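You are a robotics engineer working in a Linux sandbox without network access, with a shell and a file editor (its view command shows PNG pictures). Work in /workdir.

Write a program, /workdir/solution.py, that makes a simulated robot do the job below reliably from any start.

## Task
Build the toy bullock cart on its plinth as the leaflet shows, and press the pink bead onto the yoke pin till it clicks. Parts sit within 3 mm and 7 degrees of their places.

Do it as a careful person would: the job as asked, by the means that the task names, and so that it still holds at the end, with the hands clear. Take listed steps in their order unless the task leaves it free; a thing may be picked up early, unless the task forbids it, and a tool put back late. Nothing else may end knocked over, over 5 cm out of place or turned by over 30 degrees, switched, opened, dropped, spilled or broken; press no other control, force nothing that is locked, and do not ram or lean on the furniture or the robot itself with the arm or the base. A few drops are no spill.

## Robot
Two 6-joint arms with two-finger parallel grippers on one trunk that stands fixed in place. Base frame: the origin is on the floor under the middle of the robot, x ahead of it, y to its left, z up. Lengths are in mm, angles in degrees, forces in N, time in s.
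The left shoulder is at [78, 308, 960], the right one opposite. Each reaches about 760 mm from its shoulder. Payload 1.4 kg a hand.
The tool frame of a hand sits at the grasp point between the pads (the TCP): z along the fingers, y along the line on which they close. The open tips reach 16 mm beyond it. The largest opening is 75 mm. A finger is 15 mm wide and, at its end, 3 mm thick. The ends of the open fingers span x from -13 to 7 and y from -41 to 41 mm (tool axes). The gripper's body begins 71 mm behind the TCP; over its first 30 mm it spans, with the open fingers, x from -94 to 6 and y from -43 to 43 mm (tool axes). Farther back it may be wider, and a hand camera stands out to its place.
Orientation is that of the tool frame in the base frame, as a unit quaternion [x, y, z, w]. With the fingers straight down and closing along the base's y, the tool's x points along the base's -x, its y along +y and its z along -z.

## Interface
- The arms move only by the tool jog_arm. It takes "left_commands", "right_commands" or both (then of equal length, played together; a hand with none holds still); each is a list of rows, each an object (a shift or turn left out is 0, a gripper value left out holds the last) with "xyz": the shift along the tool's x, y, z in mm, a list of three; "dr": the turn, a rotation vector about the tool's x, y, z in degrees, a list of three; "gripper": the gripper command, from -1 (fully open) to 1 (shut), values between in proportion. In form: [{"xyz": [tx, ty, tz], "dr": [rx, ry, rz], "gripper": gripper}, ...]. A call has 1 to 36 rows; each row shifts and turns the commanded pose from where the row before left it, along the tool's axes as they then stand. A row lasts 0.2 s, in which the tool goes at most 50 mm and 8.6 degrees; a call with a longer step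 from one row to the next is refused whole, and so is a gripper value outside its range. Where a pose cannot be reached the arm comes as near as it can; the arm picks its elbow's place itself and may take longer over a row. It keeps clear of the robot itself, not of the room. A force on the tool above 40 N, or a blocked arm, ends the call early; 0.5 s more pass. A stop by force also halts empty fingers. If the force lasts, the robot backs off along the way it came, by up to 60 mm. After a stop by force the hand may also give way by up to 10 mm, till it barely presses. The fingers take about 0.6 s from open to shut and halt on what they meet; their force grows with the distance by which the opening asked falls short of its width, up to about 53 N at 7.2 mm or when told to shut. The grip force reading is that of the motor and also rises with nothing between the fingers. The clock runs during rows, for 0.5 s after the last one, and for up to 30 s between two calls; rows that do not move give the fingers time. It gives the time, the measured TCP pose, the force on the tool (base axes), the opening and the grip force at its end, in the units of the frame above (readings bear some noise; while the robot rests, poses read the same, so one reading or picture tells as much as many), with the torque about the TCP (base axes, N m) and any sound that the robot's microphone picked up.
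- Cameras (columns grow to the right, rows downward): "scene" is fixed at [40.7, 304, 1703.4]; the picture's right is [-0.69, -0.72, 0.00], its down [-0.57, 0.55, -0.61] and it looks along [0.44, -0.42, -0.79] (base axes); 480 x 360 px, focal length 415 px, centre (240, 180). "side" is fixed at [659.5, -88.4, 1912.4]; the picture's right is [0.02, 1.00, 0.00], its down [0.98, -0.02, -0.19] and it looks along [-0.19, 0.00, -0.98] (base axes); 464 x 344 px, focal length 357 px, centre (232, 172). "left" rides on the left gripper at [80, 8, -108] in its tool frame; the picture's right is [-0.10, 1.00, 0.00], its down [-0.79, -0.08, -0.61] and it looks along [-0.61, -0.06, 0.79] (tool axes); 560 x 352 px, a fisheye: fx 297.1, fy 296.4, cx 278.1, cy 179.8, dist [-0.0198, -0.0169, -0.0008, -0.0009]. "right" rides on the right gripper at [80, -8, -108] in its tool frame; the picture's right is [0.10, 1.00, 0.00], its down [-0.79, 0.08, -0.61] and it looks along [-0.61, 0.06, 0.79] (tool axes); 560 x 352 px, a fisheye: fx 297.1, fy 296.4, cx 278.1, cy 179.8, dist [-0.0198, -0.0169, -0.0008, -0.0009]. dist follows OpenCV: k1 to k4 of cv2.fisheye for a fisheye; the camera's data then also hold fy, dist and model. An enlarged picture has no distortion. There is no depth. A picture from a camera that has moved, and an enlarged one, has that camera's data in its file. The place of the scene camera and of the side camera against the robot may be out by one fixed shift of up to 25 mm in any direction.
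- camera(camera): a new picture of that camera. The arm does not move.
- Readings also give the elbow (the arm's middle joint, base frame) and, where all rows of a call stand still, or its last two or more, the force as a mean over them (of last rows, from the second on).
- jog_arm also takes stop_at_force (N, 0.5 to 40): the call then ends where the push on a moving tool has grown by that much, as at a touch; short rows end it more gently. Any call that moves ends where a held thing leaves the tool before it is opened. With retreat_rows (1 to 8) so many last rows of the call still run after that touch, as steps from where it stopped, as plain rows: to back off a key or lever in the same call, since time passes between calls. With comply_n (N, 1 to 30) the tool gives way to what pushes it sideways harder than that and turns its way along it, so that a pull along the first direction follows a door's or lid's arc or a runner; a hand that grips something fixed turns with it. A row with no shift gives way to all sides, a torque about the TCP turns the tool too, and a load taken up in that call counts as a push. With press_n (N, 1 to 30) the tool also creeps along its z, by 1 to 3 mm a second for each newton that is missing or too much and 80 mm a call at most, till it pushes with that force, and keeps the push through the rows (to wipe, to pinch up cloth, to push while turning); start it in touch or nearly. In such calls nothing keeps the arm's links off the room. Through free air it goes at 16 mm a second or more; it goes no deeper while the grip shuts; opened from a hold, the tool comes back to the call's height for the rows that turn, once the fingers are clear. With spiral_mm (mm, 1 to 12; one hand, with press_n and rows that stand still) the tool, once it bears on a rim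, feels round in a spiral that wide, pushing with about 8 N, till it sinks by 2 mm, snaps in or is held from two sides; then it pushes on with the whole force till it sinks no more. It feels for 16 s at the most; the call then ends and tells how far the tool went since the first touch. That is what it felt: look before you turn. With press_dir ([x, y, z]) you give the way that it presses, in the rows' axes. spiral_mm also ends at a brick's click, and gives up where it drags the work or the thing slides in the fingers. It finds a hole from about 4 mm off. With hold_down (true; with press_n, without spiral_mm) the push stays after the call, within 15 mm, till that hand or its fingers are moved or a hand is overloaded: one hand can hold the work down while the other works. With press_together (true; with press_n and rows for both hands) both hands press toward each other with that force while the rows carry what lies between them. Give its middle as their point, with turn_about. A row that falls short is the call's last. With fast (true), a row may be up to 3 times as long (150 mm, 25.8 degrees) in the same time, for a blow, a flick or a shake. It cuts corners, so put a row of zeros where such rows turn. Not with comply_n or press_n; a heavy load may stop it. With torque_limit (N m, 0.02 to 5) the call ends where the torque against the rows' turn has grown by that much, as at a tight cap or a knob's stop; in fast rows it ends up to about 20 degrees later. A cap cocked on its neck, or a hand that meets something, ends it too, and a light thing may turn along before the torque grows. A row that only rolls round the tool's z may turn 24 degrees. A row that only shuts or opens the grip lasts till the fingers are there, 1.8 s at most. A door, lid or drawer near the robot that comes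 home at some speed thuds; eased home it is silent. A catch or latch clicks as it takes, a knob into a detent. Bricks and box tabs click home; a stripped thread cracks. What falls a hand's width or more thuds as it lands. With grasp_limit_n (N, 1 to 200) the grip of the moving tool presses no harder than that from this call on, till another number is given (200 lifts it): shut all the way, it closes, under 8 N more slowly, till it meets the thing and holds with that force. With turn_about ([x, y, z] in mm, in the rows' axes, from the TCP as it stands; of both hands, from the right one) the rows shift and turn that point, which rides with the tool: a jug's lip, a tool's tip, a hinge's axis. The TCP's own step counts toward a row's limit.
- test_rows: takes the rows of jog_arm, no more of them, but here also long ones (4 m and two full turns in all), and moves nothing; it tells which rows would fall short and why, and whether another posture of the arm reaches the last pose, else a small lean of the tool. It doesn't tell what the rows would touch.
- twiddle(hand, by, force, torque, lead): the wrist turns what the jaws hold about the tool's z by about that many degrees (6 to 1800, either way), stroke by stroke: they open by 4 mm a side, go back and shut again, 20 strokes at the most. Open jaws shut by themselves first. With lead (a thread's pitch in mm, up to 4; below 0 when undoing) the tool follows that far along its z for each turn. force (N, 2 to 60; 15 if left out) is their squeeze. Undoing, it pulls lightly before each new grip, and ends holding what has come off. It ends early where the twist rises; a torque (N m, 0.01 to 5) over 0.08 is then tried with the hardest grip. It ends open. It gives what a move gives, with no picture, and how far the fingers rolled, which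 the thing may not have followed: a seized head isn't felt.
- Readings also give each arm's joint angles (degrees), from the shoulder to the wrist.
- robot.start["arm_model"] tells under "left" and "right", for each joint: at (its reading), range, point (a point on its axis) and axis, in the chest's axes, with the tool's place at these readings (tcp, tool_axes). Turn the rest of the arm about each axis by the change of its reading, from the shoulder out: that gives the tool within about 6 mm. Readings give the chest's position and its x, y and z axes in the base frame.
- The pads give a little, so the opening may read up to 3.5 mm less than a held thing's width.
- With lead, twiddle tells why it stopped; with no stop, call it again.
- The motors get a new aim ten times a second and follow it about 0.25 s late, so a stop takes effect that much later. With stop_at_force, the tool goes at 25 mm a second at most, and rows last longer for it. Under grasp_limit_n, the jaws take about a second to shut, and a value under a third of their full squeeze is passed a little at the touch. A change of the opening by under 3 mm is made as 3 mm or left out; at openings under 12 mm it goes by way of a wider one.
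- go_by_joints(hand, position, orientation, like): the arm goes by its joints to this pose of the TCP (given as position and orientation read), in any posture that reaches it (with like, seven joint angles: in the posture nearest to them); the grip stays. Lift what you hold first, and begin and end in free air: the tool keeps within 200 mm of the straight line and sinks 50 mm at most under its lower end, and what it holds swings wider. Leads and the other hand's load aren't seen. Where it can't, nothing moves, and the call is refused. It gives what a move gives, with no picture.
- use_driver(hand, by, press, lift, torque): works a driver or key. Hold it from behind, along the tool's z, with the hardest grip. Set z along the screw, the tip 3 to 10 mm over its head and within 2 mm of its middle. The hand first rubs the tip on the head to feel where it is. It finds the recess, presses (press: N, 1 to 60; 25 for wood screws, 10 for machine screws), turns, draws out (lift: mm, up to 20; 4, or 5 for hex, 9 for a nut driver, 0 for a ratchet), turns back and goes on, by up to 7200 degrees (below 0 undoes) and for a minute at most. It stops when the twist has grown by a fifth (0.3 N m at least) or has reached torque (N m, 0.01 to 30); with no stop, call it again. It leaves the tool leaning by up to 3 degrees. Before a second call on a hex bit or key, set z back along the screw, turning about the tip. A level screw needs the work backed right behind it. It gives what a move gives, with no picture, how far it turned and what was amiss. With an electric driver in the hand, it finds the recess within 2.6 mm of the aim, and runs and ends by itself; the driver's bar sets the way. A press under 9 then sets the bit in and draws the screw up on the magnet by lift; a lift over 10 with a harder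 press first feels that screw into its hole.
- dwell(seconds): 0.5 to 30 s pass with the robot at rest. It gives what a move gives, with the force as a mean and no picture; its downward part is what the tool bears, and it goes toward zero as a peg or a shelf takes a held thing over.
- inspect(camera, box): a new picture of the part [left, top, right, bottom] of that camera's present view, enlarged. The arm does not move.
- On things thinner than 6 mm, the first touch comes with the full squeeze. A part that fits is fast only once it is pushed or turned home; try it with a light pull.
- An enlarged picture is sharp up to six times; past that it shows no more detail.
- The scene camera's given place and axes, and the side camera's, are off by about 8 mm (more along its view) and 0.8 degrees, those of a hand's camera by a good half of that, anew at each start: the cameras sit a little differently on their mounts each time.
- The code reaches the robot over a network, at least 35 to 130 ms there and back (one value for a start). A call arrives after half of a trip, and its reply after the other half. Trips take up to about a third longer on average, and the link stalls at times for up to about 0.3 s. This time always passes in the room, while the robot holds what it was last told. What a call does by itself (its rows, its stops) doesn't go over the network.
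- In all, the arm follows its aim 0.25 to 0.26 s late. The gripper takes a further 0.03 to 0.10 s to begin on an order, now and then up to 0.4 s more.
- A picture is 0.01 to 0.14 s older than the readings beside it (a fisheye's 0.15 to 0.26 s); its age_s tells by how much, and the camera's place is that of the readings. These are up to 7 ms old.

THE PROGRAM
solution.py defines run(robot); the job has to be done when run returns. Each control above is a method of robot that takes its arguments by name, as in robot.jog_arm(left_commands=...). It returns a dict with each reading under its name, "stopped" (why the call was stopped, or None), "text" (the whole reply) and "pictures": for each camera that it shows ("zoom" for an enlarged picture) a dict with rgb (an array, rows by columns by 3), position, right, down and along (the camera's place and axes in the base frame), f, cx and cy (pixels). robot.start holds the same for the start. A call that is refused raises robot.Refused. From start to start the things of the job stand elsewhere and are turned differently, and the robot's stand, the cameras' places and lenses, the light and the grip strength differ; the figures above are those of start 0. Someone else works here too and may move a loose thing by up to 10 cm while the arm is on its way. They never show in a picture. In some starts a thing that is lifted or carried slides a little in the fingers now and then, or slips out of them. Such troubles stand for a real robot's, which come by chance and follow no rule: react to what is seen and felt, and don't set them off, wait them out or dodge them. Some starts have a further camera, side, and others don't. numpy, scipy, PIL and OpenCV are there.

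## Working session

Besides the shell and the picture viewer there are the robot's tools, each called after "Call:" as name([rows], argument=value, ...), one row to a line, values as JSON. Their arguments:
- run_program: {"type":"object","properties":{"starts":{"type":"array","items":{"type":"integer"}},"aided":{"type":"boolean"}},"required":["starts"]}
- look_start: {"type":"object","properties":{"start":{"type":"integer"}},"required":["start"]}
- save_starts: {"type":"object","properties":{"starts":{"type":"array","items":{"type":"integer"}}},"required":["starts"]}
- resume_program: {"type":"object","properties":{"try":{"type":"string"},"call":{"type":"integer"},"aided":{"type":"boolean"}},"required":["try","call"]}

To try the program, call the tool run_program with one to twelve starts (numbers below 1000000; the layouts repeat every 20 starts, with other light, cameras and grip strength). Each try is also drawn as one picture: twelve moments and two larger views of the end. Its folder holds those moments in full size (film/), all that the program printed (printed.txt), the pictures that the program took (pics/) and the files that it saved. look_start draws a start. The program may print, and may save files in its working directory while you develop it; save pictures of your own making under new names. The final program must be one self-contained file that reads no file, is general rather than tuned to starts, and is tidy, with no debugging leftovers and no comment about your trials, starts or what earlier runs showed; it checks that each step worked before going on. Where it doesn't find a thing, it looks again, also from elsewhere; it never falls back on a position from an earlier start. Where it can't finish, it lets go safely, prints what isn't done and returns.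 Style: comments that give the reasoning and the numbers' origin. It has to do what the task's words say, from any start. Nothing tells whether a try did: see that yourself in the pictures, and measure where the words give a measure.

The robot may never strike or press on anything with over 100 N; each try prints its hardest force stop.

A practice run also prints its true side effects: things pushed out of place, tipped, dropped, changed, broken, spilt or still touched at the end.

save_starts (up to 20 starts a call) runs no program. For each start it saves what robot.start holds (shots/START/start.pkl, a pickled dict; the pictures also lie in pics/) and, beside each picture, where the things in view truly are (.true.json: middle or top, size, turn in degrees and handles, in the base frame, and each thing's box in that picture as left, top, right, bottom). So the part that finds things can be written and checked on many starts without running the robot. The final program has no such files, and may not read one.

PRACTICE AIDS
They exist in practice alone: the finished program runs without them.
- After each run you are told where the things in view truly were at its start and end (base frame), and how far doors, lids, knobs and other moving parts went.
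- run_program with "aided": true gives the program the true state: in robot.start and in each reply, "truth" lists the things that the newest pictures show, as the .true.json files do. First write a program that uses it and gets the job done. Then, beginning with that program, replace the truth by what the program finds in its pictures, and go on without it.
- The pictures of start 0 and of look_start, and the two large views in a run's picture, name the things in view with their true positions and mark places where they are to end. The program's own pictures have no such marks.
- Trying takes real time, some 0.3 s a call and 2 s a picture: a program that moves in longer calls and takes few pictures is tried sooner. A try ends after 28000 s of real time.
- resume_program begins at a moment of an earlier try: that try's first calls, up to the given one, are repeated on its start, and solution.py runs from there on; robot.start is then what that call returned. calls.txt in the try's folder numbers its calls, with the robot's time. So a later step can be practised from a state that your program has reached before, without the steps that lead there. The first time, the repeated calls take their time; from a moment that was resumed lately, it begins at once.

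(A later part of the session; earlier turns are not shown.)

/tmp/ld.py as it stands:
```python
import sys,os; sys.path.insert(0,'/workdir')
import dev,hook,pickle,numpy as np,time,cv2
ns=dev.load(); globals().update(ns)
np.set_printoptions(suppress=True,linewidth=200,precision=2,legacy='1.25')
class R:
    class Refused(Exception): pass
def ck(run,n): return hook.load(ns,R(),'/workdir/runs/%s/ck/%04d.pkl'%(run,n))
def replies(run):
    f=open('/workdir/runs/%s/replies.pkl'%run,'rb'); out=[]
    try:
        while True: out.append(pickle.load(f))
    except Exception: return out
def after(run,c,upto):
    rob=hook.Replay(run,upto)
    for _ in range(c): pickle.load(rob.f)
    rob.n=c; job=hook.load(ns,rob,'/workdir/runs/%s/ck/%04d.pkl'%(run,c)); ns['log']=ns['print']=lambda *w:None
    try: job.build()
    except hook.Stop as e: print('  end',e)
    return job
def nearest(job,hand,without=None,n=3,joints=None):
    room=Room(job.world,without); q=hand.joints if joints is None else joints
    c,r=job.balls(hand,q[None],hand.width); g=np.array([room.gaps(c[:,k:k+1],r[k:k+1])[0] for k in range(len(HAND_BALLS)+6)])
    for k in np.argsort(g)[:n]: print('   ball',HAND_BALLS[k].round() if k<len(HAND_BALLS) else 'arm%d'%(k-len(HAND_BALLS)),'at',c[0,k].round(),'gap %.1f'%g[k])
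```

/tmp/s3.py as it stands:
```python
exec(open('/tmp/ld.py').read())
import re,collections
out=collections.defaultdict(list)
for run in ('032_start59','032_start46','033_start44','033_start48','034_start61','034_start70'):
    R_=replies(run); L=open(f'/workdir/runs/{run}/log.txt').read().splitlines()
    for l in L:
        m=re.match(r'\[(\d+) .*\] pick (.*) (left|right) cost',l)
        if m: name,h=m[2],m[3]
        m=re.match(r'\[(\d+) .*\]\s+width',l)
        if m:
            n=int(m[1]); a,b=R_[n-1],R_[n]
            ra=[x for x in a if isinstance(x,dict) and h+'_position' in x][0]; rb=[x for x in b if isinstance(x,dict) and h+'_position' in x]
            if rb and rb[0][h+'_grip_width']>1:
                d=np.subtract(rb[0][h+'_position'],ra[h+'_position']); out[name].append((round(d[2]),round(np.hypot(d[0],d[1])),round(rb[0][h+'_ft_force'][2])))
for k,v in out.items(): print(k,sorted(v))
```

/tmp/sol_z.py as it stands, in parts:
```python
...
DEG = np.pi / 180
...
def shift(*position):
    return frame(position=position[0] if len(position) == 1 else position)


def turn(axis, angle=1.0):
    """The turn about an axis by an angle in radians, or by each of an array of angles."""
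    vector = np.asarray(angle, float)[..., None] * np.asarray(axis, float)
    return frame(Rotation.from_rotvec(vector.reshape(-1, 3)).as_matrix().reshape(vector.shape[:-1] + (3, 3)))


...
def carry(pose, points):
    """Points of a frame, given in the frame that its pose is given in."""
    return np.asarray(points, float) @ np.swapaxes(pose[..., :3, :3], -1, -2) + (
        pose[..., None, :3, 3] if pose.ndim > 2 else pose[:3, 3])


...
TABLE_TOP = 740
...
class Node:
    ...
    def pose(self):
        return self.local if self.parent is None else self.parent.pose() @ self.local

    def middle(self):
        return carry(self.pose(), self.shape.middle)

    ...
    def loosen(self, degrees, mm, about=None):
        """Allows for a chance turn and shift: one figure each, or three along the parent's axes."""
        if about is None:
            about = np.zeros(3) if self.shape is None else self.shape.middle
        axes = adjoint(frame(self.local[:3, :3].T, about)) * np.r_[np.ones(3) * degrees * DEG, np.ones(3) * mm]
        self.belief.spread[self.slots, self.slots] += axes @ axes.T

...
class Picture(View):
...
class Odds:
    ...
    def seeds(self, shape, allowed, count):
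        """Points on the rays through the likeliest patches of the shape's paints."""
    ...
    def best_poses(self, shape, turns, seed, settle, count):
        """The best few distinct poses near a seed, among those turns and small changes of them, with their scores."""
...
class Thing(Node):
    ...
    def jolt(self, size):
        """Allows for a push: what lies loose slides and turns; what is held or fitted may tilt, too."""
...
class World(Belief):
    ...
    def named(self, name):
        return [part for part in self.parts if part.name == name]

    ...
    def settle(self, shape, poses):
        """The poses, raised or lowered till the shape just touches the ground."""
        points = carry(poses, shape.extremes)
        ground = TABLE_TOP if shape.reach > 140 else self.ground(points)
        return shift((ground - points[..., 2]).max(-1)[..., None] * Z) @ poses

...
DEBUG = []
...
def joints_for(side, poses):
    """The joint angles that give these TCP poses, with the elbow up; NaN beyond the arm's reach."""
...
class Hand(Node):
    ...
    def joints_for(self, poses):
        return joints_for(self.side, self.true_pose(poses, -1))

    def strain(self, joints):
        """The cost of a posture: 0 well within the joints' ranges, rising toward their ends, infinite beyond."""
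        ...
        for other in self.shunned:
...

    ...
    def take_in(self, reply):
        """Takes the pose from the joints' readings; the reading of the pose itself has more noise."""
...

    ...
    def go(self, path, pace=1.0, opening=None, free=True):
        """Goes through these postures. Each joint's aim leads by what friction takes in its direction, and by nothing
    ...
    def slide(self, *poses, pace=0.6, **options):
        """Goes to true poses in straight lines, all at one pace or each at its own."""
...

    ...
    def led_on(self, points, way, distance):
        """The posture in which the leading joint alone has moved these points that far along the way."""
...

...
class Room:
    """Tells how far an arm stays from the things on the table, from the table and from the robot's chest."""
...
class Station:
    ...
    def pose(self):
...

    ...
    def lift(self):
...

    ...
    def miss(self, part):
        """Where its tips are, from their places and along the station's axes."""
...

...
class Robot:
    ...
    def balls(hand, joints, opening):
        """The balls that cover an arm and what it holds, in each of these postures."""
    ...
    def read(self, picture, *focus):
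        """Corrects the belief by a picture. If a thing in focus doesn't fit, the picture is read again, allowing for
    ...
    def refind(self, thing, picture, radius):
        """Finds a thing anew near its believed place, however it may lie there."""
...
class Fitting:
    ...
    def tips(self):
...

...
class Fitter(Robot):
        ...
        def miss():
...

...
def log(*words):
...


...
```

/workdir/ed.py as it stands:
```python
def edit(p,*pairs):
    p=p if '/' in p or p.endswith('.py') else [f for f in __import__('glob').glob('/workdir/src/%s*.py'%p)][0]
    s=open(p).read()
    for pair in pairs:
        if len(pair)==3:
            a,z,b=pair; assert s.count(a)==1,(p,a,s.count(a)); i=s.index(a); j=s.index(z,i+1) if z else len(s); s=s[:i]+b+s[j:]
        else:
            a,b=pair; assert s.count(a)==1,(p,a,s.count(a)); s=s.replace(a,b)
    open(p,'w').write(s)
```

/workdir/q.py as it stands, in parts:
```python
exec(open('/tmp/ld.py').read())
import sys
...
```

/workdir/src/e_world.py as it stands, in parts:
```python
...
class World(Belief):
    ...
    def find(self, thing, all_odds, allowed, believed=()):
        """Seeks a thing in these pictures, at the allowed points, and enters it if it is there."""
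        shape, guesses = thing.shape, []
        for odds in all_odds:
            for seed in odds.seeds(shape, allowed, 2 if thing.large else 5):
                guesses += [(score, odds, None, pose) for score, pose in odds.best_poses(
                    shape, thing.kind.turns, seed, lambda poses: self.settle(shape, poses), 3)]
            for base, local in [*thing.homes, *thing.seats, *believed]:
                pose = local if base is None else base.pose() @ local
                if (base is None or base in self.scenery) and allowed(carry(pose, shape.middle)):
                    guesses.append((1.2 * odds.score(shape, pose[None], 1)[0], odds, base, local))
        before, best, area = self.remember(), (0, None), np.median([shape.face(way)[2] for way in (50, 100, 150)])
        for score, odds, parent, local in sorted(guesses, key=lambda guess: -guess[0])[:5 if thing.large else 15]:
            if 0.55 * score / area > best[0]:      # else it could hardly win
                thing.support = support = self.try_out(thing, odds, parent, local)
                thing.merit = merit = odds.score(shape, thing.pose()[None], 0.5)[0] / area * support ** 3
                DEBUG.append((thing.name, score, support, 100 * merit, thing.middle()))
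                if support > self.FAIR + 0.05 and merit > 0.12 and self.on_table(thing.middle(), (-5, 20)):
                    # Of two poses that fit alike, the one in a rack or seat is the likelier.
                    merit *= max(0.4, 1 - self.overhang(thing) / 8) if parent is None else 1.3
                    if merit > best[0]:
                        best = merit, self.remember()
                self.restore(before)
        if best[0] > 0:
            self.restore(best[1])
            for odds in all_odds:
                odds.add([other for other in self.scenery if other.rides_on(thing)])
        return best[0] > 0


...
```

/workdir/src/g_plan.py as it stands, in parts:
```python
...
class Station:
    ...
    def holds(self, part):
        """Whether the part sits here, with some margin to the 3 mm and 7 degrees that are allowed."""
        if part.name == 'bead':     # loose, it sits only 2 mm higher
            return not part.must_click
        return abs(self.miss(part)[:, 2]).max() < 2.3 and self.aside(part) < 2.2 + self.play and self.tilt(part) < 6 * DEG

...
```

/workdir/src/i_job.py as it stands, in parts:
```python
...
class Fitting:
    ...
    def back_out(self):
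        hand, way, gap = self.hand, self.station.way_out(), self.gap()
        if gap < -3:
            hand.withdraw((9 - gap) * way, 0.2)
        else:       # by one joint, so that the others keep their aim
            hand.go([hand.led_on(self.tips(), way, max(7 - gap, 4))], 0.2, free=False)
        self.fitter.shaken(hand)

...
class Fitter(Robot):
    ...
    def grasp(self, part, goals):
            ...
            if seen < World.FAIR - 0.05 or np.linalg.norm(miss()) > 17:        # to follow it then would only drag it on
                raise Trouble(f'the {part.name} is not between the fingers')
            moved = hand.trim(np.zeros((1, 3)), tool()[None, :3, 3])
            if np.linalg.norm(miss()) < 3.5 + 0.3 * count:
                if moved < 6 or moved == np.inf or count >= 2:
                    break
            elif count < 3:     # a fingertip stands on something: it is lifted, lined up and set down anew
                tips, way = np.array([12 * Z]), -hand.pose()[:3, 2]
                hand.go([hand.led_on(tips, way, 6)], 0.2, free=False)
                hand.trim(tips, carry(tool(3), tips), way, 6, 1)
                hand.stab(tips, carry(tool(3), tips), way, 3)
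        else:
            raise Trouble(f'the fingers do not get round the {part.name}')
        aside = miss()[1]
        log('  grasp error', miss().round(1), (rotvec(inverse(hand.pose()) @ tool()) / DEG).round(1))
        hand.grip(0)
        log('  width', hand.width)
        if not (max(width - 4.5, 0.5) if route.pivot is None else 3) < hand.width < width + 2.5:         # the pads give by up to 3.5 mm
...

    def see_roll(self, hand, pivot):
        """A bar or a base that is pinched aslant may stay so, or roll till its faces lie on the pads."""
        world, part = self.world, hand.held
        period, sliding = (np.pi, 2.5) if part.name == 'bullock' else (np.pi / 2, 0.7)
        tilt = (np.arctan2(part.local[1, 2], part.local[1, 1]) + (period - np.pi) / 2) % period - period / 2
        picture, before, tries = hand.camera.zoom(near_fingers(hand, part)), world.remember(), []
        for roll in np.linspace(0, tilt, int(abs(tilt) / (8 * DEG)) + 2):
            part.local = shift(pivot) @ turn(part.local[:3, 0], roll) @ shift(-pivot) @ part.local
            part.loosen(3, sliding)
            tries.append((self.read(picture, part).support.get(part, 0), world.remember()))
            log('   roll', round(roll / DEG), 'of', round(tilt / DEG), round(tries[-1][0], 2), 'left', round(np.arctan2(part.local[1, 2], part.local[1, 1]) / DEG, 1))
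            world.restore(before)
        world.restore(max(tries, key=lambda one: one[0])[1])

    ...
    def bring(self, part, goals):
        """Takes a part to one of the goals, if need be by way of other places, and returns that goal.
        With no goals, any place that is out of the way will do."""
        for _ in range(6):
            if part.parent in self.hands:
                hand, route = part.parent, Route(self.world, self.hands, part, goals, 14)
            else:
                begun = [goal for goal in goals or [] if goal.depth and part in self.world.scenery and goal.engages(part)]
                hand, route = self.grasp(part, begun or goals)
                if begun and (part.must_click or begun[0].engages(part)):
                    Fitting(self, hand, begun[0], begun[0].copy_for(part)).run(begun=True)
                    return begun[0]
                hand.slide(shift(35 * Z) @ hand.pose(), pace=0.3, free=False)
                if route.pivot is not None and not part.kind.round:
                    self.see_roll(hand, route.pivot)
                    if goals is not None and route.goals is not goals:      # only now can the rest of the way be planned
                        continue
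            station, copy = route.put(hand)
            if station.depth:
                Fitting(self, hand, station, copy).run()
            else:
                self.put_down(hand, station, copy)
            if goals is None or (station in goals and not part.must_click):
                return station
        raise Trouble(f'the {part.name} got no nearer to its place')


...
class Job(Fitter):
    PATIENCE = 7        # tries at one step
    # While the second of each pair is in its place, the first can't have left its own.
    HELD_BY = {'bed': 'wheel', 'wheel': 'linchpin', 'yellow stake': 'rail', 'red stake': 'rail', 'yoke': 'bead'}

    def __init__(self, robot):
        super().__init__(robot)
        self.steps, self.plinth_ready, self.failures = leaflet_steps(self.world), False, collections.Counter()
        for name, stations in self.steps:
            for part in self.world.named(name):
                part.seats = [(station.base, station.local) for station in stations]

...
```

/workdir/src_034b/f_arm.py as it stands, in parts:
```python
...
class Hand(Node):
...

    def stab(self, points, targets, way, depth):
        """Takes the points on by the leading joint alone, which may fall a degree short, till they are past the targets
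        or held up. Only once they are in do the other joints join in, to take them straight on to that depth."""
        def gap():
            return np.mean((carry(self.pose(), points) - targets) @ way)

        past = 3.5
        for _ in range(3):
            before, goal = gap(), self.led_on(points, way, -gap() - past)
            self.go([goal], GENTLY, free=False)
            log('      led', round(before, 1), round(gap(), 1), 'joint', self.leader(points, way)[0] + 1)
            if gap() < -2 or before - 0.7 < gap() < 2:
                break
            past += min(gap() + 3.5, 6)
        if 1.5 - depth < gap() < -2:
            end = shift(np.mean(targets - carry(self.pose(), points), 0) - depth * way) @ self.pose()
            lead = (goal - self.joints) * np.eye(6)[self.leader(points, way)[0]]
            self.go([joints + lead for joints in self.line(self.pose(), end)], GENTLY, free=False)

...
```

```bash
cd /workdir && cat src/h_move.py; cat src/d_search.py | sed -n 60,108p
```

```text
# ---------------------------------------------------------------- getting about, and looking

def around(point, radius):
    return point + radius * SPREAD_OUT


class Robot:
    """Both arms and all cameras, with what is known of the things."""

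    PARKED = np.array([75, -5, 95, 80, 0, 0]) * DEG       # the left hand up and out to its side
    APART = 60      # a little nearer to each other, the robot holds the arms back by itself

    def __init__(self, robot):
        self.world = World()
        self.hands = [Hand(self.world, robot, name) for name in ('left', 'right')]
        self.cameras = [Camera(self.world, robot, name) for name in ('scene', 'side') if name in robot.start['pictures']]
        self.not_at = {name: [] for name in self.world.kinds}      # places that looked right from afar, and weren't
        self.unseen = collections.Counter()     # in how many pictures on end a thing has failed to show

    def other(self, hand):
        return self.hands[hand is self.hands[0]]

    @staticmethod
    def balls(hand, joints, opening):
        """The balls that cover an arm and what it holds, in each of these postures."""
        centres, radii = arm_balls(hand.side, joints, np.full(len(joints), opening))
        tools = link_poses(hand.side, joints)[-1]
        if hand.held is not None:
            points = hand.held.shape.points
            points = np.vstack([points[(steps(100, 1) * len(points)).astype(int)], hand.held.shape.extremes[::2]])
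            centres = np.hstack([centres, carry(tools @ hand.held.local, points)])
            radii = np.r_[radii, np.full(len(points), 2)]
        return carry(hand.true_pose(tools) @ inverse(tools), centres), radii

    def gaps_between_arms(self, hand, joints, others=()):
        """For each posture, the gap to the other arm as it stands and in the other postures given."""
        other = self.other(hand)
        (mine, radii), (theirs, their_radii) = (
            (centres[:, few], radii[few]) for centres, radii in (
                self.balls(hand, joints, OPEN), self.balls(other, np.array([other.joints, *others]), other.width))
            for few in [(radii > 10) | (np.arange(len(radii)) % 6 == 0)])
        gaps = [(cdist(mine.reshape(-1, 3), centres) - their_radii).min(1) for centres in theirs]
        return (np.min(gaps, 0).reshape(len(joints), -1) - radii).min(1)

    def way_to(self, hand, goal, opening):
        """Postures that lead to the goal clear of all things, by raising or unfolding the arm if need be. The other
        arm is in the way only if it holds something. Returns the room to spare, the path and all postures along it."""
        room, best = Room(self.world, hand.held), (-np.inf,)
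        detours = [(first, last, 0, 0) for first, last in sorted(itertools.product((0, 6, 13, 22, 34), repeat=2), key=sum)]
        detours += [(up, up, aside, out) for aside, out in ((0, 20), (0, 40), (20, 0), (40, 0), (30, 30)) for up in (0, 13)]
        for first, last, aside, out in detours:
            ends = [joints + DEG * np.array([hand.side * aside, -up, -out, 0, 0, 0])
                    for joints, up in ((hand.joints, first), (goal, last)) if up or aside or out]
            path = [hand.joints, *np.clip(np.reshape(ends, (-1, 6)), LOWEST - 5 * DEG, HIGHEST), goal]
            joints = np.vstack([np.linspace(a, b, int(abs(b - a).max() / (2 * DEG)) + 2) for a, b in zip(path, path[1:])])
            centres, radii = self.balls(hand, joints, max(opening, hand.width))
            gaps = room.gaps(centres, radii)
            if self.other(hand).held is not None:
                gaps = np.minimum(gaps, self.gaps_between_arms(hand, joints) - self.APART + Room.FAR)
            # Near its ends a way can't be clearer than they are.
            travel = np.r_[0, np.cumsum(np.linalg.norm(np.diff(centres[:, 0], axis=0), axis=1))]
            needed = np.minimum(np.minimum(gaps[0] + 0.15 * travel, gaps[-1] + 0.15 * (travel[-1] - travel)), Room.FAR) - 4
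            if (gaps - needed).min() > best[0]:
                best = (gaps - needed).min(), path[1:], joints
            if best[0] >= 0:
                break
        return best

    def travel(self, hand, goal, opening=None, elbow_room=50):
        """Takes an arm through free air to a posture. The other arm makes way, and leaves it that much room there."""
        if not np.all(np.isfinite(goal)):
            raise Trouble('the place is out of reach')
        _, path, joints = self.way_to(hand, goal, hand.width if opening is None else opening)
        gaps = self.gaps_between_arms(hand, joints)
        if gaps.min() < min(self.APART, gaps[0] - 5) or gaps[-1] < self.APART + elbow_room:
            self.park(self.other(hand))
        hand.shunned.append(goal)       # it stays so unless the arm gets there
        hand.go(path, opening=opening)
        hand.shunned.pop()

    def park(self, hand):
        """Takes an empty hand out of the way; a part is never carried beyond the table."""
        goal = self.PARKED * (hand.side, 1, 1, 1, 1, 1)
        if hand.held is None and abs(goal - hand.joints).max() > 5 * DEG:
            hand.go(self.way_to(hand, goal, hand.width)[1])

    def viewpoints(self, hand, target, distances, steep, others):
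        """For each direction of sight, the handiest posture in which the arm is clear of all else, with its cost."""
        azimuth, down, distance, roll = (grid.ravel() for grid in np.meshgrid(
            np.arange(-180, 180, 15) * DEG, np.arange(12, 90, 11) * DEG, distances, np.arange(0, 360, 30) * DEG, indexing='ij'))
        # The fingers fill one half of the picture, so the target goes into the other half.
        cameras = (shift(target) @ turn(Z, azimuth) @ turn(Y, down + 90 * DEG) @ turn(Z, roll)
                   @ shift(-distance[:, None] * Z) @ turn(X, -(10 + distance / 40) * DEG))
        joints = hand.joints_for(cameras @ inverse(hand.camera.local))
        costs = np.nan_to_num(hand.strain(joints) + ((down / DEG - steep) / 25) ** 2 + (distance - distances[0]) / 150
                              + 0.6 * np.linalg.norm(joints - hand.joints, axis=-1), nan=np.inf, posinf=np.inf)
        by_roll = costs.reshape(-1, 12)
        usable = np.flatnonzero(by_roll < np.sort(by_roll)[:, 3:4])
        if len(usable) and self.other(hand).held is not None:
            usable = usable[self.gaps_between_arms(hand, joints[usable], others) > self.APART + 5]
        if len(usable):
            usable = usable[Room(self.world).gaps(*self.balls(hand, joints[usable], OPEN)) > 22]
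        best = {(azimuth[k], down[k]): k for k in usable[np.argsort(-costs[usable])]}
        return [(costs[k], hand, joints[k]) for k in best.values()]

    def rank_views(self, hands, target, distances, steep, judge=None, sights=(), others=()):
        """Postures of these hands, if empty, in which the camera looks at the target from about that steeply above
        (degrees), best first. The judge tells the cost of what a camera would see; earlier lines of sight are shunned."""
        options = sum((self.viewpoints(hand, target, distances, steep, others) for hand in hands if hand.held is None), [])
        ranked, real = [], self.world.remember()
        for cost, hand, joints in sorted(options, key=lambda option: option[0])[:60]:
            if cost < min([option[0] for option in ranked], default=np.inf) or len(ranked) < 4:
                hand.stand(joints, OPEN)
                sight = unit(target - hand.camera.pose()[:3, 3])
                cost += sum(5 * np.exp(-(angle_between(sight, other) / (30 * DEG)) ** 2) for other in sights)
                ranked.append((cost + (0 if judge is None else judge(hand.camera)), hand, joints, sight))
                self.world.restore(real)
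        return sorted(ranked, key=lambda option: option[0])

    def take_view(self, ranked, sights):
        """Goes to the first of these views to which there is a clear way. Returns its camera, or None."""
        for _, hand, joints, sight in ranked[:8]:
            if self.way_to(hand, joints, OPEN)[0] > -8:
                self.travel(hand, joints, OPEN, 0)
                sights.append(sight)
                return hand.camera

    def view(self, things, points, distances, steep, sights):
        """Brings a hand's camera to where a picture of these points shows most of these things."""
        def judge(camera):
            shown = [min(1, e.worth.sum() / 30) for e in self.world.edges(camera.preview(points), things, 50)]
            return 8 * (1 - sum(shown) / len(things))

        target = (points.min(0) + points.max(0)) / 2
        return self.take_view(self.rank_views(self.hands, target, distances, steep, judge if things else None, sights), sights)

    def look(self, camera, points, *focus):
        return self.read(camera.zoom(points), *focus)

    def read(self, picture, *focus):
        """Corrects the belief by a picture. If a thing in focus doesn't fit, the picture is read again, allowing for
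        a small and then a large jolt. A part near it that fits badly is then set loose, too: knocked askew, it would drag
        its base along. The picture then tells each thing's support."""
        world, camera = self.world, picture.camera
        things = [thing for thing in world.scenery if isinstance(thing, Thing) and (not focus or thing.large or any(
            np.linalg.norm(thing.middle() - other.middle()) < other.shape.reach + 60 for other in focus))]
        things += [finger for hand in self.hands for finger in hand.fingers if camera.hand is not None]
        before, best, strays = world.remember(), -np.inf, []
        for jolt in (0, 1, 3):
            for hand in self.hands:     # the joints have some play even at rest
                hand.wander(0.7 + 12 * jolt ** 2 * (hand is camera.hand or hand.held in focus))
            for thing in strays:
                thing.jolt(jolt if thing in focus else 3)
            edges = world.track(picture, things)
            support = {e.thing: e.support for e in edges}
            worth = sum(support.get(thing, world.FAIR) for thing in focus) - 0.03 * jolt
            if worth > best:
                best, picture.support, after = worth, support, world.remember()
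                picture.edges, picture.jolt = edges, jolt  # DEV
            world.restore(before)
            strays += [thing for thing in dict.fromkeys([*focus, *world.parts]) if thing not in strays
                       and support.get(thing, 1) < thing.good - 0.05 * (jolt > 0)]
            if all(picture.support.get(thing, 1) >= thing.good - 0.07 * (jolt > 0) for thing in focus):
                break
        world.restore(after)
        for thing, support in picture.support.items():
            self.unseen[thing] = (self.unseen[thing] + 1) * (support < 0.33)
        return picture

    def allowed(self, thing):
        """Where a thing can be: the trays stand to either side, the leaflet behind."""
        low, high = {'left tray': ((280, 50), (800, 570)), 'right tray': ((280, -600), (800, -80)), 'plinth': ((230, -350), (800, 300)),
                     'leaflet': ((680, -500), (1100, 500))}.get(thing.name, ((200, -750), (850, 750)))

        def allowed(points):
            fine = np.all((points[..., :2] > low) & (points[..., :2] < high), -1)
            if not thing.large:
                fine = fine & self.world.on_table(points, (8, 40))
            for place in self.not_at[thing.name]:
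                fine = fine & (np.linalg.norm((points - place)[..., :2], axis=-1) > 18)
            return fine
        return allowed

    def seek_in(self, pictures, things):
        """Enters those things that these pictures show. Many a shadow looks a little like a tiny part, so faint
        matches of such parts are only returned, as hunches."""
        world, hunches = self.world, []
        all_odds = [Odds(picture, world.scenery) for picture in pictures]
        for thing in things:
            if thing not in world.scenery and world.find(thing, all_odds, self.allowed(thing)):
                # Of a tray, a look from afar is enough.
                thing.checked = thing.large and thing is not world.plinth
                if thing.large:
                    for picture in pictures:
                        world.track(picture, [other for other in world.scenery if other.rides_on(thing)])
                elif thing.shape.reach < 20 and thing.merit < 0.48:
                    hunches.append((thing.merit, thing, thing.pose()))
                    world.lose(thing)
        return hunches

    @staticmethod
    def patch(x, y, half_x, half_y):
        return np.array([(x + a, y + b, z) for a in (-half_x, half_x) for b in (-half_y, half_y) for z in (TABLE_TOP, TABLE_TOP + 60)])

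    def search(self, things):
        """Seeks whichever of these things have no known place: with the fixed cameras, then from above with a hand.
        What shows plainly nowhere is put where it looked most likely."""
        world, hunches = self.world, []

        def missing():
            return [thing for thing in things if thing not in world.scenery]

        for camera in self.cameras:
            if missing():
                for hand in self.hands:
                    self.park(hand)
                pictures = [self.look(camera, self.patch(520, y, 260, 250)) for y in (-400, -30, 340)]
                wide = camera.zoom(self.patch(620, 0, 400, 700) + 250 * np.outer(np.arange(8) == 7, Z))
                if world.table not in world.scenery:
                    world.see_table(pictures + [wide])
                    self.seek_in(pictures, [world.left_tray, world.right_tray, world.plinth])
                    self.seek_in([wide], [world.leaflet])
                if camera.name == 'scene':      # the things found so far have corrected the camera's place
                    world.see_table(pictures + [wide])
                hunches += self.seek_in(pictures, things)
        edge = world.table.pose()[0, 3] + world.table.shape.points[:, 0].min()
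        places = [np.array([edge + x, y, TABLE_TOP + 20]) for x in (110, 330) for y in (-480, -240, 0, 240, 480)]
        while missing() and places:
            # The search spreads from where the thing was last seen or, at first, from the side where such parts are kept.
            first = missing()[0]
            hint = first.middle() if first.local[:3, 3].any() else (500, 350 if first.name in ('linchpin', 'bead') else -450, TABLE_TOP)
            points = self.patch(*places.pop(np.argmin(np.linalg.norm(np.subtract(places, hint), axis=1)))[:2], 140, 150)
            camera = self.view([], points, (300, 360), 70, [])
            if camera is not None:
                hunches += self.seek_in([self.look(camera, points)], things)
        for _, thing, pose in sorted(hunches, key=lambda hunch: -hunch[0]):
            if thing not in world.scenery:
                world.place(thing, None, pose, 10, 10)
        return not missing()

    def refind(self, thing, picture, radius):
        """Finds a thing anew near its believed place, however it may lie there."""
        world, place, before = self.world, thing.middle(), self.world.remember()
        end_for_end = shift(thing.shape.middle) @ turn(X, np.pi) @ shift(-thing.shape.middle)
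        believed = [(None, thing.pose())] + [(None, thing.pose() @ end_for_end)] * thing.kind.round
        world.hide(thing)
        found = world.find(thing, [Odds(picture, world.scenery)],
                           lambda points: np.linalg.norm((points - place)[..., :2], axis=-1) < radius, believed)
        if not found:
            world.restore(before)
        thing.checked = found
        return found

    def spot(self, camera, thing, points):
        """Whether a thing shows about where it is believed to be; in doubt it is sought anew around there."""
        picture = self.look(camera, points, thing)
        thing.support = picture.support.get(thing, 0)
        return (thing.support >= thing.good and self.world.overhang(thing) < 4) or self.refind(thing, picture, 20 + thing.shape.reach / 2)

    def inspect_closely(self, thing):
        """Whether the thing is near its believed place. One clear view is enough, or two poor ones that agree;
        a wider picture only tells where to look next."""
        sights, places, reach = [], [], thing.shape.reach
        thing.jolt(1 if thing.large else 4)
        for _ in range(4):
            points = around(thing.middle(), reach + 40)
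            camera = self.view([thing], points, reach + np.array([170, 240, 320]), 70 if thing.parent is None else 50, sights)
            if camera is None:
                break
            if self.spot(camera, thing, points) if thing.large else self.refind(thing, self.look(camera, points), 45):
                if any(np.linalg.norm(thing.middle() - place) < 5 for place in places) and thing.support > thing.good - 0.12:
                    return True
                if thing.support > thing.good - 0.03 and (reach > 20 or thing.merit > 0.26):
                    return True
                places.append(thing.middle())
            elif not (self.refind(thing, self.look(camera, around(thing.middle(), reach + 120)), 150)
                      or places or (thing.parent is not None and len(sights) < 2)):
                break
        return False

    def locate(self, thing):
        """Makes sure, from near by, where and how a thing lies."""
        if isinstance(thing.parent, Thing):
            self.locate(thing.parent)
        for _ in range(5):
            if thing in self.world.scenery and thing.checked:
                return
            if not self.search([thing]):
                break
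            thing.checked = self.inspect_closely(thing)
            if not thing.checked:
                self.not_at[thing.name].append(thing.middle())
                self.world.lose(thing)
        self.not_at[thing.name] = []
        if not (thing in self.world.scenery and thing.checked):
            raise Trouble(f'the {thing.name} is nowhere to be seen')
        if not usable.any():
            return []
        shares = np.bincount(np.concatenate([shape.face(way)[1] for way in (100, 150, 190)]), minlength=len(PAINTS)) / 300
        odds = cv2.resize(self.odds[..., shares > 0.08].max(-1), points.shape[1::-1], interpolation=cv2.INTER_AREA)
        scale = self.picture.focal / np.median(self.picture.project(points[usable])[1]) / self.CELL
        odds = np.where(usable, cv2.GaussianBlur(odds, (0, 0), max(0.5, 0.22 * shape.reach * scale)), -9)
        seeds = []
        while len(seeds) < count and odds.max() > 0.05:
            seeds.append(points[np.unravel_index(np.argmax(odds), odds.shape)])
            odds[np.linalg.norm(points - seeds[-1], axis=-1) < 0.8 * shape.reach + 6] = -9
        return seeds

    def score(self, shape, poses, blur):
        """The odds summed over the area (mm²) that the shape would cover in each pose; blur is in mm."""
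        toward = carry(inverse(poses), self.eye[None])[:, 0] - shape.middle
        ways, which = np.unique(np.argmax(toward @ SPREAD_OUT.T, 1), return_inverse=True)
        points, paints, areas = (np.array(part)[which] for part in zip(*map(shape.face, ways)))
        points = carry(poses, points)
        pixels, depths = self.picture.project(points)
        inside = self.picture.holds(pixels)
        column, row = np.moveaxis(np.where(inside[..., None], pixels + 0.5, 0).astype(int), -1, 0)
        shows = inside & (np.linalg.norm(points - self.eye, axis=-1) < self.depth[row // self.CELL, column // self.CELL] + 8)
        return areas * np.mean(shows * self.maps(blur * self.picture.focal / np.mean(depths))[row, column, paints], 1)

    def best_poses(self, shape, turns, seed, settle, count):
        """The best few distinct poses near a seed, among those turns and small changes of them, with their scores."""
        def placed(turns, middles):
            return settle(shift(middles) @ turns @ shift(-shape.middle))

        step, random = 0.16 * shape.reach + 0.8, np.random.default_rng(0)
        grid = np.array([(x, y, 0) for x in range(-3, 4) for y in range(-3, 4) if x * x + y * y < 11]) * step
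        # Standing and lying poses differ in height; each is moved along the line of sight to the seed.
        heights = carry(placed(turns, seed), shape.middle[None])[:, 0, 2:]
        middles = self.eye + (seed - self.eye) * (heights - self.eye[2]) / (seed[2] - self.eye[2])
        poses = placed(turns[:, None], middles[:, None] + grid)
        scores = self.score(shape, poses.reshape(-1, 4, 4), step / 2).reshape(len(turns), -1)
        poses = poses[np.arange(len(turns)), scores.argmax(1)][np.argsort(-scores.max(1))[:16]]
        for size in (0.6, 0.4, 0.25, 0.15):
            changes = random.normal(size=(len(poses), 24, 3)) * size * (np.arange(24) > 0)[:, None]
            tried = placed(turn(Z, 14 * DEG * changes[..., 2]) @ frame(poses[:, None, :3, :3]),
                           carry(poses, shape.middle[None]) + step * changes * (1, 1, 0))
            scores = self.score(shape, tried.reshape(-1, 4, 4), step * size / 2).reshape(len(poses), -1)
            poses = tried[np.arange(len(poses)), scores.argmax(1)]
        best = []
        for score, pose in sorted(zip(scores.max(1), poses), key=lambda one: -one[0]):
            if len(best) < count and all(np.linalg.norm(carry(pose, shape.extremes) - carry(other, shape.extremes), axis=1).mean()
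                                         > 0.3 * shape.reach for _, other in best):
                best.append((score, pose))
        return best
```

```bash
cd /workdir && sed -n 1,200p hook.py | head -120
```

```text
"""dev hook: appended to the built solution; records replies, draws pictures, logs"""
import sys,os,time,pickle,numpy as np,cv2
sys.path.insert(0,'/workdir')
import dev
LOG=[]
class Stop(BaseException): pass
class Rec:
    def __init__(s,robot): s.robot=robot; s.start=robot.start; s.Refused=robot.Refused; s.n=0; s.t=0; s.t0=time.time(); s.limit=9000; s.f=open('replies.pkl','wb'); pickle.dump(('start',{},robot.start),s.f)
    def __getattr__(s,name):
        def call(**k):
            if time.time()-s.t0>s.limit: raise Stop('time')
            r=getattr(s.robot,name)(**k); s.n+=1; s.t=r.get('t',s.t); pickle.dump((name,k,r),s.f); s.f.flush(); s.last=r; return r
        return call
class Replay:
    class Refused(Exception): pass
    def __init__(s,run,upto=10**9): s.f=open('/workdir/runs/%s/replies.pkl'%run,'rb'); s.start=pickle.load(s.f)[2]; s.n=0; s.t=0; s.upto=upto
    def __getattr__(s,name):
        def call(**k):
            if s.n>=s.upto: raise Stop
            n,k0,r=pickle.load(s.f); s.n+=1; s.t=r.get('t',s.t); s.last=r
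            if n!=name: raise Stop('diverged at %d: %s vs %s'%(s.n,n,name))
            return r
        return call
def install(ns,robot,draw='o'):
    t0=time.time(); np.set_printoptions(suppress=True,linewidth=200,legacy='1.25')
    LOG[:]=[open('log.txt','w')]
    def log(*w):
        print('[%d %.0f/%.0f]'%(robot.n,robot.t,time.time()-t0),*w,flush=True,file=LOG[0])
        if w and w[0]=='TROUBLE': print(robot.n,*w[1:])
    ns['log']=log; ns['print']=lambda *w:None
    if draw: os.makedirs(draw,exist_ok=True)
    look=ns['Robot'].read
    def look2(self,picture,*focus):
        p=look(self,picture,*focus); camera=p.camera
        if draw:
            p.raw=robot.last['pictures']['zoom']['rgb']
            im=dev.overlay(self.world,p,scale=1.5,flip=camera.hand is not None,edges=getattr(p,'edges',[]))
            cv2.imwrite('%s/%04d.jpg'%(draw,robot.n),im[...,::-1],[1,88])
        log('    look',camera.name,'j%d'%p.jolt,' '.join('%s %.2f'%(t.name.split()[-1][:5],v) for t,v in p.support.items() if t in focus or v<.45 and t.name!='finger'))
        return p
    ns['Robot'].read=look2
    find=ns['World'].find
    def find2(self,thing,odds,allowed,*a):
        del ns['DEBUG'][:]; r=find(self,thing,odds,allowed,*a); b=sorted(ns['DEBUG'],key=lambda d:-d[3])[:2]
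        log('    find',thing.name,r,(thing.middle().round(),thing.pose()[:3,2].round(2)) if r else '',['%.0f %.2f %.0f'%d[1:4] for d in b]); return r
    ns['World'].find=find2
    return log


import io,types,traceback,json,glob
def dump(ns,job,path):
    class P(pickle.Pickler):
        def persistent_id(s,o):
            if isinstance(o,(Rec,Replay)): return ('robot',)
            if isinstance(o,type) and ns.get(o.__name__) is o and o.__module__==ns['Job'].__module__: return ('class',o.__name__)
            for k,v in named.items():
                if o is v: return ('obj',k)
        def reducer_override(s,o):
            if type(o).__module__==ns['Job'].__module__ and ns.get(type(o).__name__) is type(o):
                return (blank,(type(o),),o.__dict__)
            return NotImplemented
    w=job.world; named={}
    for k,v in w.kinds.items(): named['k'+k]=v; named['s'+k]=v.shape
    ids={id(v):k for k,v in named.items()}
    def pid(s,o):
        if isinstance(o,(Rec,Replay)): return ('robot',)
        if isinstance(o,type) and ns.get(o.__name__) is o and o.__module__==ns['Job'].__module__: return ('class',o.__name__)
        if id(o) in ids: return ('obj',ids[id(o)])
    P.persistent_id=pid
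    P(open(path,'wb')).dump(job)
def blank(c): return object.__new__(c)
def load(ns,robot,path):
    kinds=ns['make_kinds']()
    class U(pickle.Unpickler):
        def persistent_load(s,p):
            if p[0]=='robot': return robot
            if p[0]=='class': return ns[p[1]]
            return kinds[p[1][1:]] if p[1][0]=='k' else kinds[p[1][1:]].shape
    return U(open(path,'rb')).load()
def main(ns,robot,draw='o'):
    robot=Rec(robot); log=install(ns,robot,draw); os.makedirs('ck',exist_ok=True); job=None
    t=robot.start.get('t',0)
    if t>0:   # resumed: take the checkpoint with this robot time
        for f in sorted(glob.glob('/workdir/runs/*/ck/*.json'),reverse=True):
            c=json.load(open(f))
            if c['start']==os.getcwd().split('start')[-1] and abs(c['t']-t)<0.06:
                job=load(ns,robot,f[:-5]+'.pkl'); robot.n=c['n']; robot.t=t; log('resumed',f); break
        else: print('no checkpoint for t',t); return
    def checkpoint(job):
        dump(ns,job,'ck/%04d.pkl'%robot.n); json.dump(dict(t=robot.t,n=robot.n,start=os.getcwd().split('start')[-1]),open('ck/%04d.json'%robot.n,'w')); log('CHECKPOINT',robot.n,len(job.fitted))
    ns['checkpoint']=checkpoint
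    job=job or ns['Job'](robot)
    try: ns.get('experiment',ns['Job'].build)(job); end='DONE'
    except (Exception,Stop) as e: traceback.print_exc(file=LOG[0]); end='FAILED %r'%e
    log(end); print(end,'fitted',len(job.fitted),'calls',robot.n,'t %.0f'%robot.t)
```

```bash
cd /workdir && cat x4.py; sed -i 's/a,b=R_\[n-1\],R_\[n\]/a,b=R_[n],R_[n+1]/' /tmp/s3.py && python /tmp/s3.py
```

```text
def experiment(job):
    import os, json, sys
    start = os.getcwd().split('start')[-1]
    plan = json.load(open('/workdir/plan.json'))
    plan = plan.get(start, plan.get('all', {}))
    if 'only' in plan:
        if not job.plinth_ready:
            try:
                job.place_plinth()
            except Trouble as trouble:
                log('TROUBLE', trouble); job.free_hands(False); job.place_plinth()
        steps = {name: stations for name, stations in leaflet_steps(job.world)}
        old = dict(job.steps)
        job.steps = [(name, old.get(name, steps[name])[:count]) for name, count in plan['only']]
    job.PATIENCE = plan.get('patience', 7)
    while True:
        try:
            job.build()
            return job.stand_clear()
        except Trouble:
            name = job.next_step()[0]
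            log('TROUBLE', 'giving up on', name)
            if name in ('plinth', 'bed', 'check') or not plan.get('skip'):
                raise
            job.hands[0].robot.limit = 4400
            job.steps = [step for step in job.steps if step[0] != name]
            job.free_hands(True)


def run(robot):
    import sys; sys.path.insert(0,'/workdir'); import hook
    hook.main(globals(),robot)
bead [(-30, 12, 7), (-6, 3, 12), (-5, 3, 14), (-4, 3, 14), (-3, 1, 15), (-2, 1, 13), (26, 3, -2), (30, 0, -2), (30, 2, -2), (31, 2, -3), (32, 2, -3), (32, 2, -2), (32, 2, -2), (33, 1, -3), (34, 0, -3), (35, 1, -2), (35, 2, -2)]
plinth [(2, 13, -8), (7, 13, -8), (11, 12, -9), (11, 14, -8), (12, 8, -6), (14, 12, -8)]
bullock [(12, 6, -2), (14, 6, -3), (19, 4, -4), (19, 6, -4), (23, 3, -4), (25, 1, -4), (25, 2, -3), (25, 3, -4), (25, 4, -3), (26, 4, -3), (27, 2, -3), (27, 3, -3), (28, 2, -3), (29, 3, -3), (29, 4, -3), (30, 0, -3), (30, 1, -3), (30, 3, -4), (31, 1, -4), (31, 1, -2), (31, 2, -3), (31, 2, -2), (31, 3, -4), (31, 4, -4), (32, 2, -3), (32, 3, -4), (32, 3, -4), (33, 1, -3), (33, 2, -4), (33, 2, -3), (34, 1, -4), (34, 4, -4), (35, 1, -3), (36, 1, -3), (36, 2, -3)]
bed [(27, 8, -4), (28, 5, -3), (29, 2, -3), (29, 6, -3), (30, 3, -3), (31, 3, -3)]
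wheel [(32, 3, -3), (33, 2, -3), (34, 1, -2), (34, 3, -2), (34, 3, -2), (35, 0, -3), (35, 3, -3), (36, 1, -2), (36, 2, -2), (37, 0, -3), (37, 2, -2), (39, 2, -3)]
linchpin [(0, 1, 2), (19, 4, -5), (19, 7, -8), (20, 10, -9), (21, 8, -7), (25, 4, -3), (27, 7, -3), (28, 4, -3), (30, 1, -3), (31, 1, -2), (31, 3, -4), (33, 1, -3), (34, 0, -3), (35, 1, -3), (35, 1, -2), (35, 2, -2), (36, 1, -3), (37, 0, -3), (37, 1, -3), (37, 1, -3), (37, 2, -2)]
driver [(28, 2, -2), (29, 2, -3), (30, 1, -3), (30, 1, -2), (32, 2, -2), (33, 1, -3), (33, 1, -3), (34, 0, -3), (34, 1, -3), (37, 2, -4)]
churn [(29, 5, -4), (33, 0, -4), (33, 4, -2), (34, 1, -3), (34, 2, -3), (34, 2, -3), (34, 2, -3), (36, 0, -3), (37, 1, -2)]
yellow stake [(29, 4, -2), (31, 0, -3), (32, 1, -2), (33, 2, -3), (33, 2, -2), (34, 0, -2), (34, 1, -3), (34, 1, -2), (35, 0, -3), (35, 1, -3), (36, 1, -3), (36, 1, -3)]
red stake [(30, 2, -3), (31, 1, -2), (31, 3, -3), (32, 1, -4), (32, 1, -4), (32, 1, -3), (32, 2, -3), (32, 2, -3), (32, 3, -2), (33, 1, -3), (33, 1, -3), (34, 1, -3), (34, 2, -3), (34, 3, -2), (35, 0, -3), (35, 1, -4), (35, 1, -3), (35, 1, -2), (35, 1, -2), (35, 3, -3), (36, 0, -2), (36, 1, -3), (37, 3, -2), (38, 2, -3)]
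rail [(27, 4, -3), (27, 4, -3), (28, 3, -2), (29, 1, -3), (29, 3, -2), (29, 4, -3), (30, 4, -2), (30, 4, -1), (31, 1, -2), (31, 2, -2), (31, 4, -3), (32, 1, -2), (32, 5, -2), (33, 0, -2), (33, 2, -2), (34, 2, -3)]
yoke [(0, 1, 1), (19, 2, -2), (21, 6, -3), (26, 2, -2), (27, 4, -2), (30, 3, -2), (30, 4, -3), (33, 2, -3)]
```

```bash
cd /workdir && python - <<'E'
from ed import edit
edit('e',
("""            for seed in odds.seeds(shape, allowed, 2 if thing.large else 5):
                guesses += [(score, odds, None, pose) for score, pose in odds.best_poses(
                    shape, thing.kind.turns, seed, lambda poses: self.settle(shape, poses), 3)]
""","""            for seed in odds.seeds(shape, allowed, 2 if thing.large else 5):
                guesses += [(score, odds, None, pose) for score, pose in odds.best_poses(shape, thing.kind.turns, seed, rest, 3)]
"""),
("""        shape, guesses = thing.shape, []
        for odds in all_odds:
""","""        shape, guesses = thing.shape, []

        def rest(poses):
            \"\"\"A turned part that stands upright on a tray has its peg in a hole or over the edge.\"\"\"
            poses = self.settle(shape, poses)
            if thing.kind.round:
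                ground = self.ground(poses[..., :3, 3])
                poses[..., 2, 3] = np.where((poses[..., 2, 2] > 0.999) & (ground > TABLE_TOP), ground, poses[..., 2, 3])
            return poses

        for odds in all_odds:
"""))
edit('f',
("""    def stab(self, points, targets, way, depth):
""","""    def back_off(self, points, way, distance):
        \"\"\"Takes these points off a touch by one joint, so that the others keep their aim. It may well stick at first.\"\"\"
        goal = np.mean(carry(self.pose(), points) @ way) + distance
        for extra in (0, 4, 9):
            short = goal - np.mean(carry(self.pose(), points) @ way)
            if short > 0.35 * distance:
                self.go([self.led_on(points, way, short + extra)], 0.2, free=False)

    def stab(self, points, targets, way, depth):
"""))
edit('i',
("""        else:       # by one joint, so that the others keep their aim
            hand.go([hand.led_on(self.tips(), way, max(7 - gap, 4))], 0.2, free=False)
""","""        else:
            hand.back_off(self.tips(), way, max(7 - gap, 4))
"""),
("""                hand.go([hand.led_on(tips, way, 6)], 0.2, free=False)
""","""                hand.back_off(tips, way, 6)
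"""),
("""                hand.slide(shift(35 * Z) @ hand.pose(), pace=0.3, free=False)
""","""                self.lift(hand)
"""),
("""    def see_roll(self, hand, pivot):
""","""    def lift(self, hand):
        \"\"\"A light part comes up by 28 mm at least of the 35 asked. If a turned one that stands doesn't, its peg sticks
        in the tray; twisted to and fro, it then creeps out under a light pull.\"\"\"
        part, start = hand.held, hand.pose()
        axis, upright = part.pose()[:3, 3], part.kind.round and part.pose()[2, 2] > 0.97
        hand.slide(shift(35 * Z) @ start, pace=0.3, free=False)
        if upright and (hand.pose() - start)[2, 3] < 26:
            path = []
            for side in (1, -1):
                joints = hand.joints_for(shift(axis + 27 * Z) @ turn(Z, side * np.arange(0, 65, 8) * DEG) @ shift(-axis) @ start)
                gaps = Room(self.world, part).gaps(*self.balls(hand, np.nan_to_num(joints), hand.width))
                joints = list(joints[np.logical_and.accumulate(np.isfinite(hand.strain(joints)) & (gaps > 8))])
                path += joints + joints[-2::-1]
            for _ in range(22 * (len(path) > 4)):
                hand.go(path, free=False)
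                log('   twisted', len(path), round((hand.pose() - start)[2, 3], 1), hand.width)
                if (hand.pose() - start)[2, 3] > 21:
                    break
            part.loosen(4, 1.5)
            for tray in self.world.left_tray, self.world.right_tray:
                tray.jolt(2)

    def see_roll(self, hand, pivot):
"""),
("""{'bed': 'wheel', 'wheel': 'linchpin', 'yellow""","""{'bed': 'wheel', 'yellow"""))
edit('g',("abs(self.miss(part)[:, 2]).max() < 2.3 and","abs(self.miss(part)[:, 2]).max() < 1.9 + self.play and"))
E
cat > /tmp/t1.py <<'E'
exec(open('/tmp/ld.py').read())
run='034_start61'
R_=replies(run)
ns['log']=lambda *w:None
for c,n in ((271,273),(292,294),(306,308),(392,394),(408,410),(456,458)):
    job=ck(run,c); w=job.world
    pin=min(w.named('linchpin'),key=lambda p:np.linalg.norm(p.middle()[:2]-(435,188)))
    for h in job.hands: h.take_in([r for r in R_[:n+1] if 'left_joint angles' in r[2]][-1][2])
    cam=job.hands[0].camera
    pic=Picture(R_[n][2]['pictures']['zoom'],cam)
    job.read(pic,pin) if pin in w.scenery else job.read(pic)
    del DEBUG[:]
    r=job.refind(pin,pic,45)
    print(c,n,r,pin.pose()[:3,3],pin.pose()[:3,2],['%.0f %.2f %.0f %s'%(*d[1:4],d[4].round()) for d in sorted(DEBUG,key=lambda d:-d[3])[:3]])
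E
python /tmp/t1.py; for r in runs/03[234]*; do grep -h TROUBLE $r/log.txt | sed 's/.*TROUBLE //' | cut -c1-70 | sort | uniq -c | sed "s|^|$r |"; done
```

```text
271 273 True [443.87 190.8  757.05] [0.02 0.   1.  ] ['509 0.70 60 [444. 191. 761.]', '474 0.54 28 [451. 198. 761.]', '479 0.50 24 [444. 191. 762.]']
292 294 True [438.06 192.16 755.82] [0.   0.02 1.  ] ['405 0.82 89 [438. 192. 759.]']
306 308 True [438.27 191.94 755.85] [ 0.   -0.05  1.  ] ['464 0.78 89 [438. 192. 759.]', '384 0.55 30 [439. 189. 762.]', '403 0.53 25 [437. 193. 770.]']
392 394 True [428.33 185.81 755.62] [ 0.01 -0.01  1.  ] ['402 0.85 92 [428. 186. 759.]', '386 0.83 84 [431. 187. 765.]', '439 0.68 48 [430. 186. 771.]']
408 410 True [424.84 186.99 755.85] [ 0.03 -0.04  1.  ] ['443 0.83 101 [425. 187. 759.]']
456 458 True [421.23 186.86 756.12] [ 0.02 -0.    1.  ] ['431 0.84 106 [421. 187. 760.]', '438 0.82 86 [422. 190. 765.]']
runs/032_start46       1 audit bullock
runs/032_start46       1 giving up on bullock
runs/032_start46       1 giving up on yoke
runs/032_start46       2 the bullock does not sit right
runs/032_start46       1 the bullock is not between the fingers
runs/032_start46       1 the fingers closed to 0 mm on the yoke, not to 13 mm
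runs/032_start46       1 the fingers do not get round the bullock
runs/032_start46       1 the right arm does not reach
runs/032_start46       2 there is no way to take the yoke to its place
runs/032_start59       1 the bullock can not be lined up
runs/032_start59       1 the bullock slipped out of the right hand
runs/032_start59       1 the fingers do not get round the bead
runs/032_start59       1 the yoke can not be lined up
runs/032_start59       1 there is no way to take the linchpin to its place
runs/033_start44       1 giving up on linchpin
runs/033_start44       1 the fingers do not get round the rail
runs/033_start44       1 the linchpin is nowhere to be seen
runs/033_start44       2 the linchpin seems to have left its place
runs/033_start44       1 the rail does not sit right
runs/033_start44       1 the right arm does not reach
runs/033_start44       3 there is no way to take the linchpin to its place
runs/033_start48       1 audit bed
runs/033_start48       2 audit bullock
runs/033_start48       1 audit churn
runs/033_start48       1 audit driver
runs/033_start48       2 audit linchpin
runs/033_start48       2 audit rail
runs/033_start48       4 audit red stake
runs/033_start48       2 audit wheel
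runs/033_start48       2 audit yellow stake
runs/033_start48       1 giving up on bed
runs/033_start48       1 not all parts are seen in their places
runs/033_start48       4 the bed is nowhere to be seen
runs/033_start48       1 the bed seems to have left its place
runs/033_start48       4 the bullock seems to have left its place
runs/033_start48       2 the fingers do not get round the bullock
runs/033_start48       2 the linchpin seems to have left its place
runs/033_start48       1 the yoke does not sit right
runs/034_start61       1 a move of the left arm ended early: stopped in row 3 (left hand): the 
runs/034_start61       1 a move of the left arm ended early: stopped in row 6 (left hand): the 
runs/034_start61       1 a move of the right arm ended early: stopped in row 3 (right hand): th
runs/034_start61       1 a move of the right arm ended early: stopped in row 7 (right hand): th
runs/034_start61       1 giving up on linchpin
runs/034_start61       1 giving up on yoke
runs/034_start61       1 the fingers closed to 0 mm on the linchpin, not to 12 mm
runs/034_start61       6 the fingers do not get round the yoke
runs/034_start61       5 the linchpin slipped out of the left hand
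runs/034_start61       1 the linchpin slipped out of the right hand
runs/034_start61      10 the wheel seems to have left its place
runs/034_start70       2 the fingers do not get round the yoke
runs/034_start70       1 the linchpin is not between the fingers
runs/034_start70       2 the linchpin seems to have left its place
runs/034_start70       2 there is no room for the hand as the yoke sits in it
```

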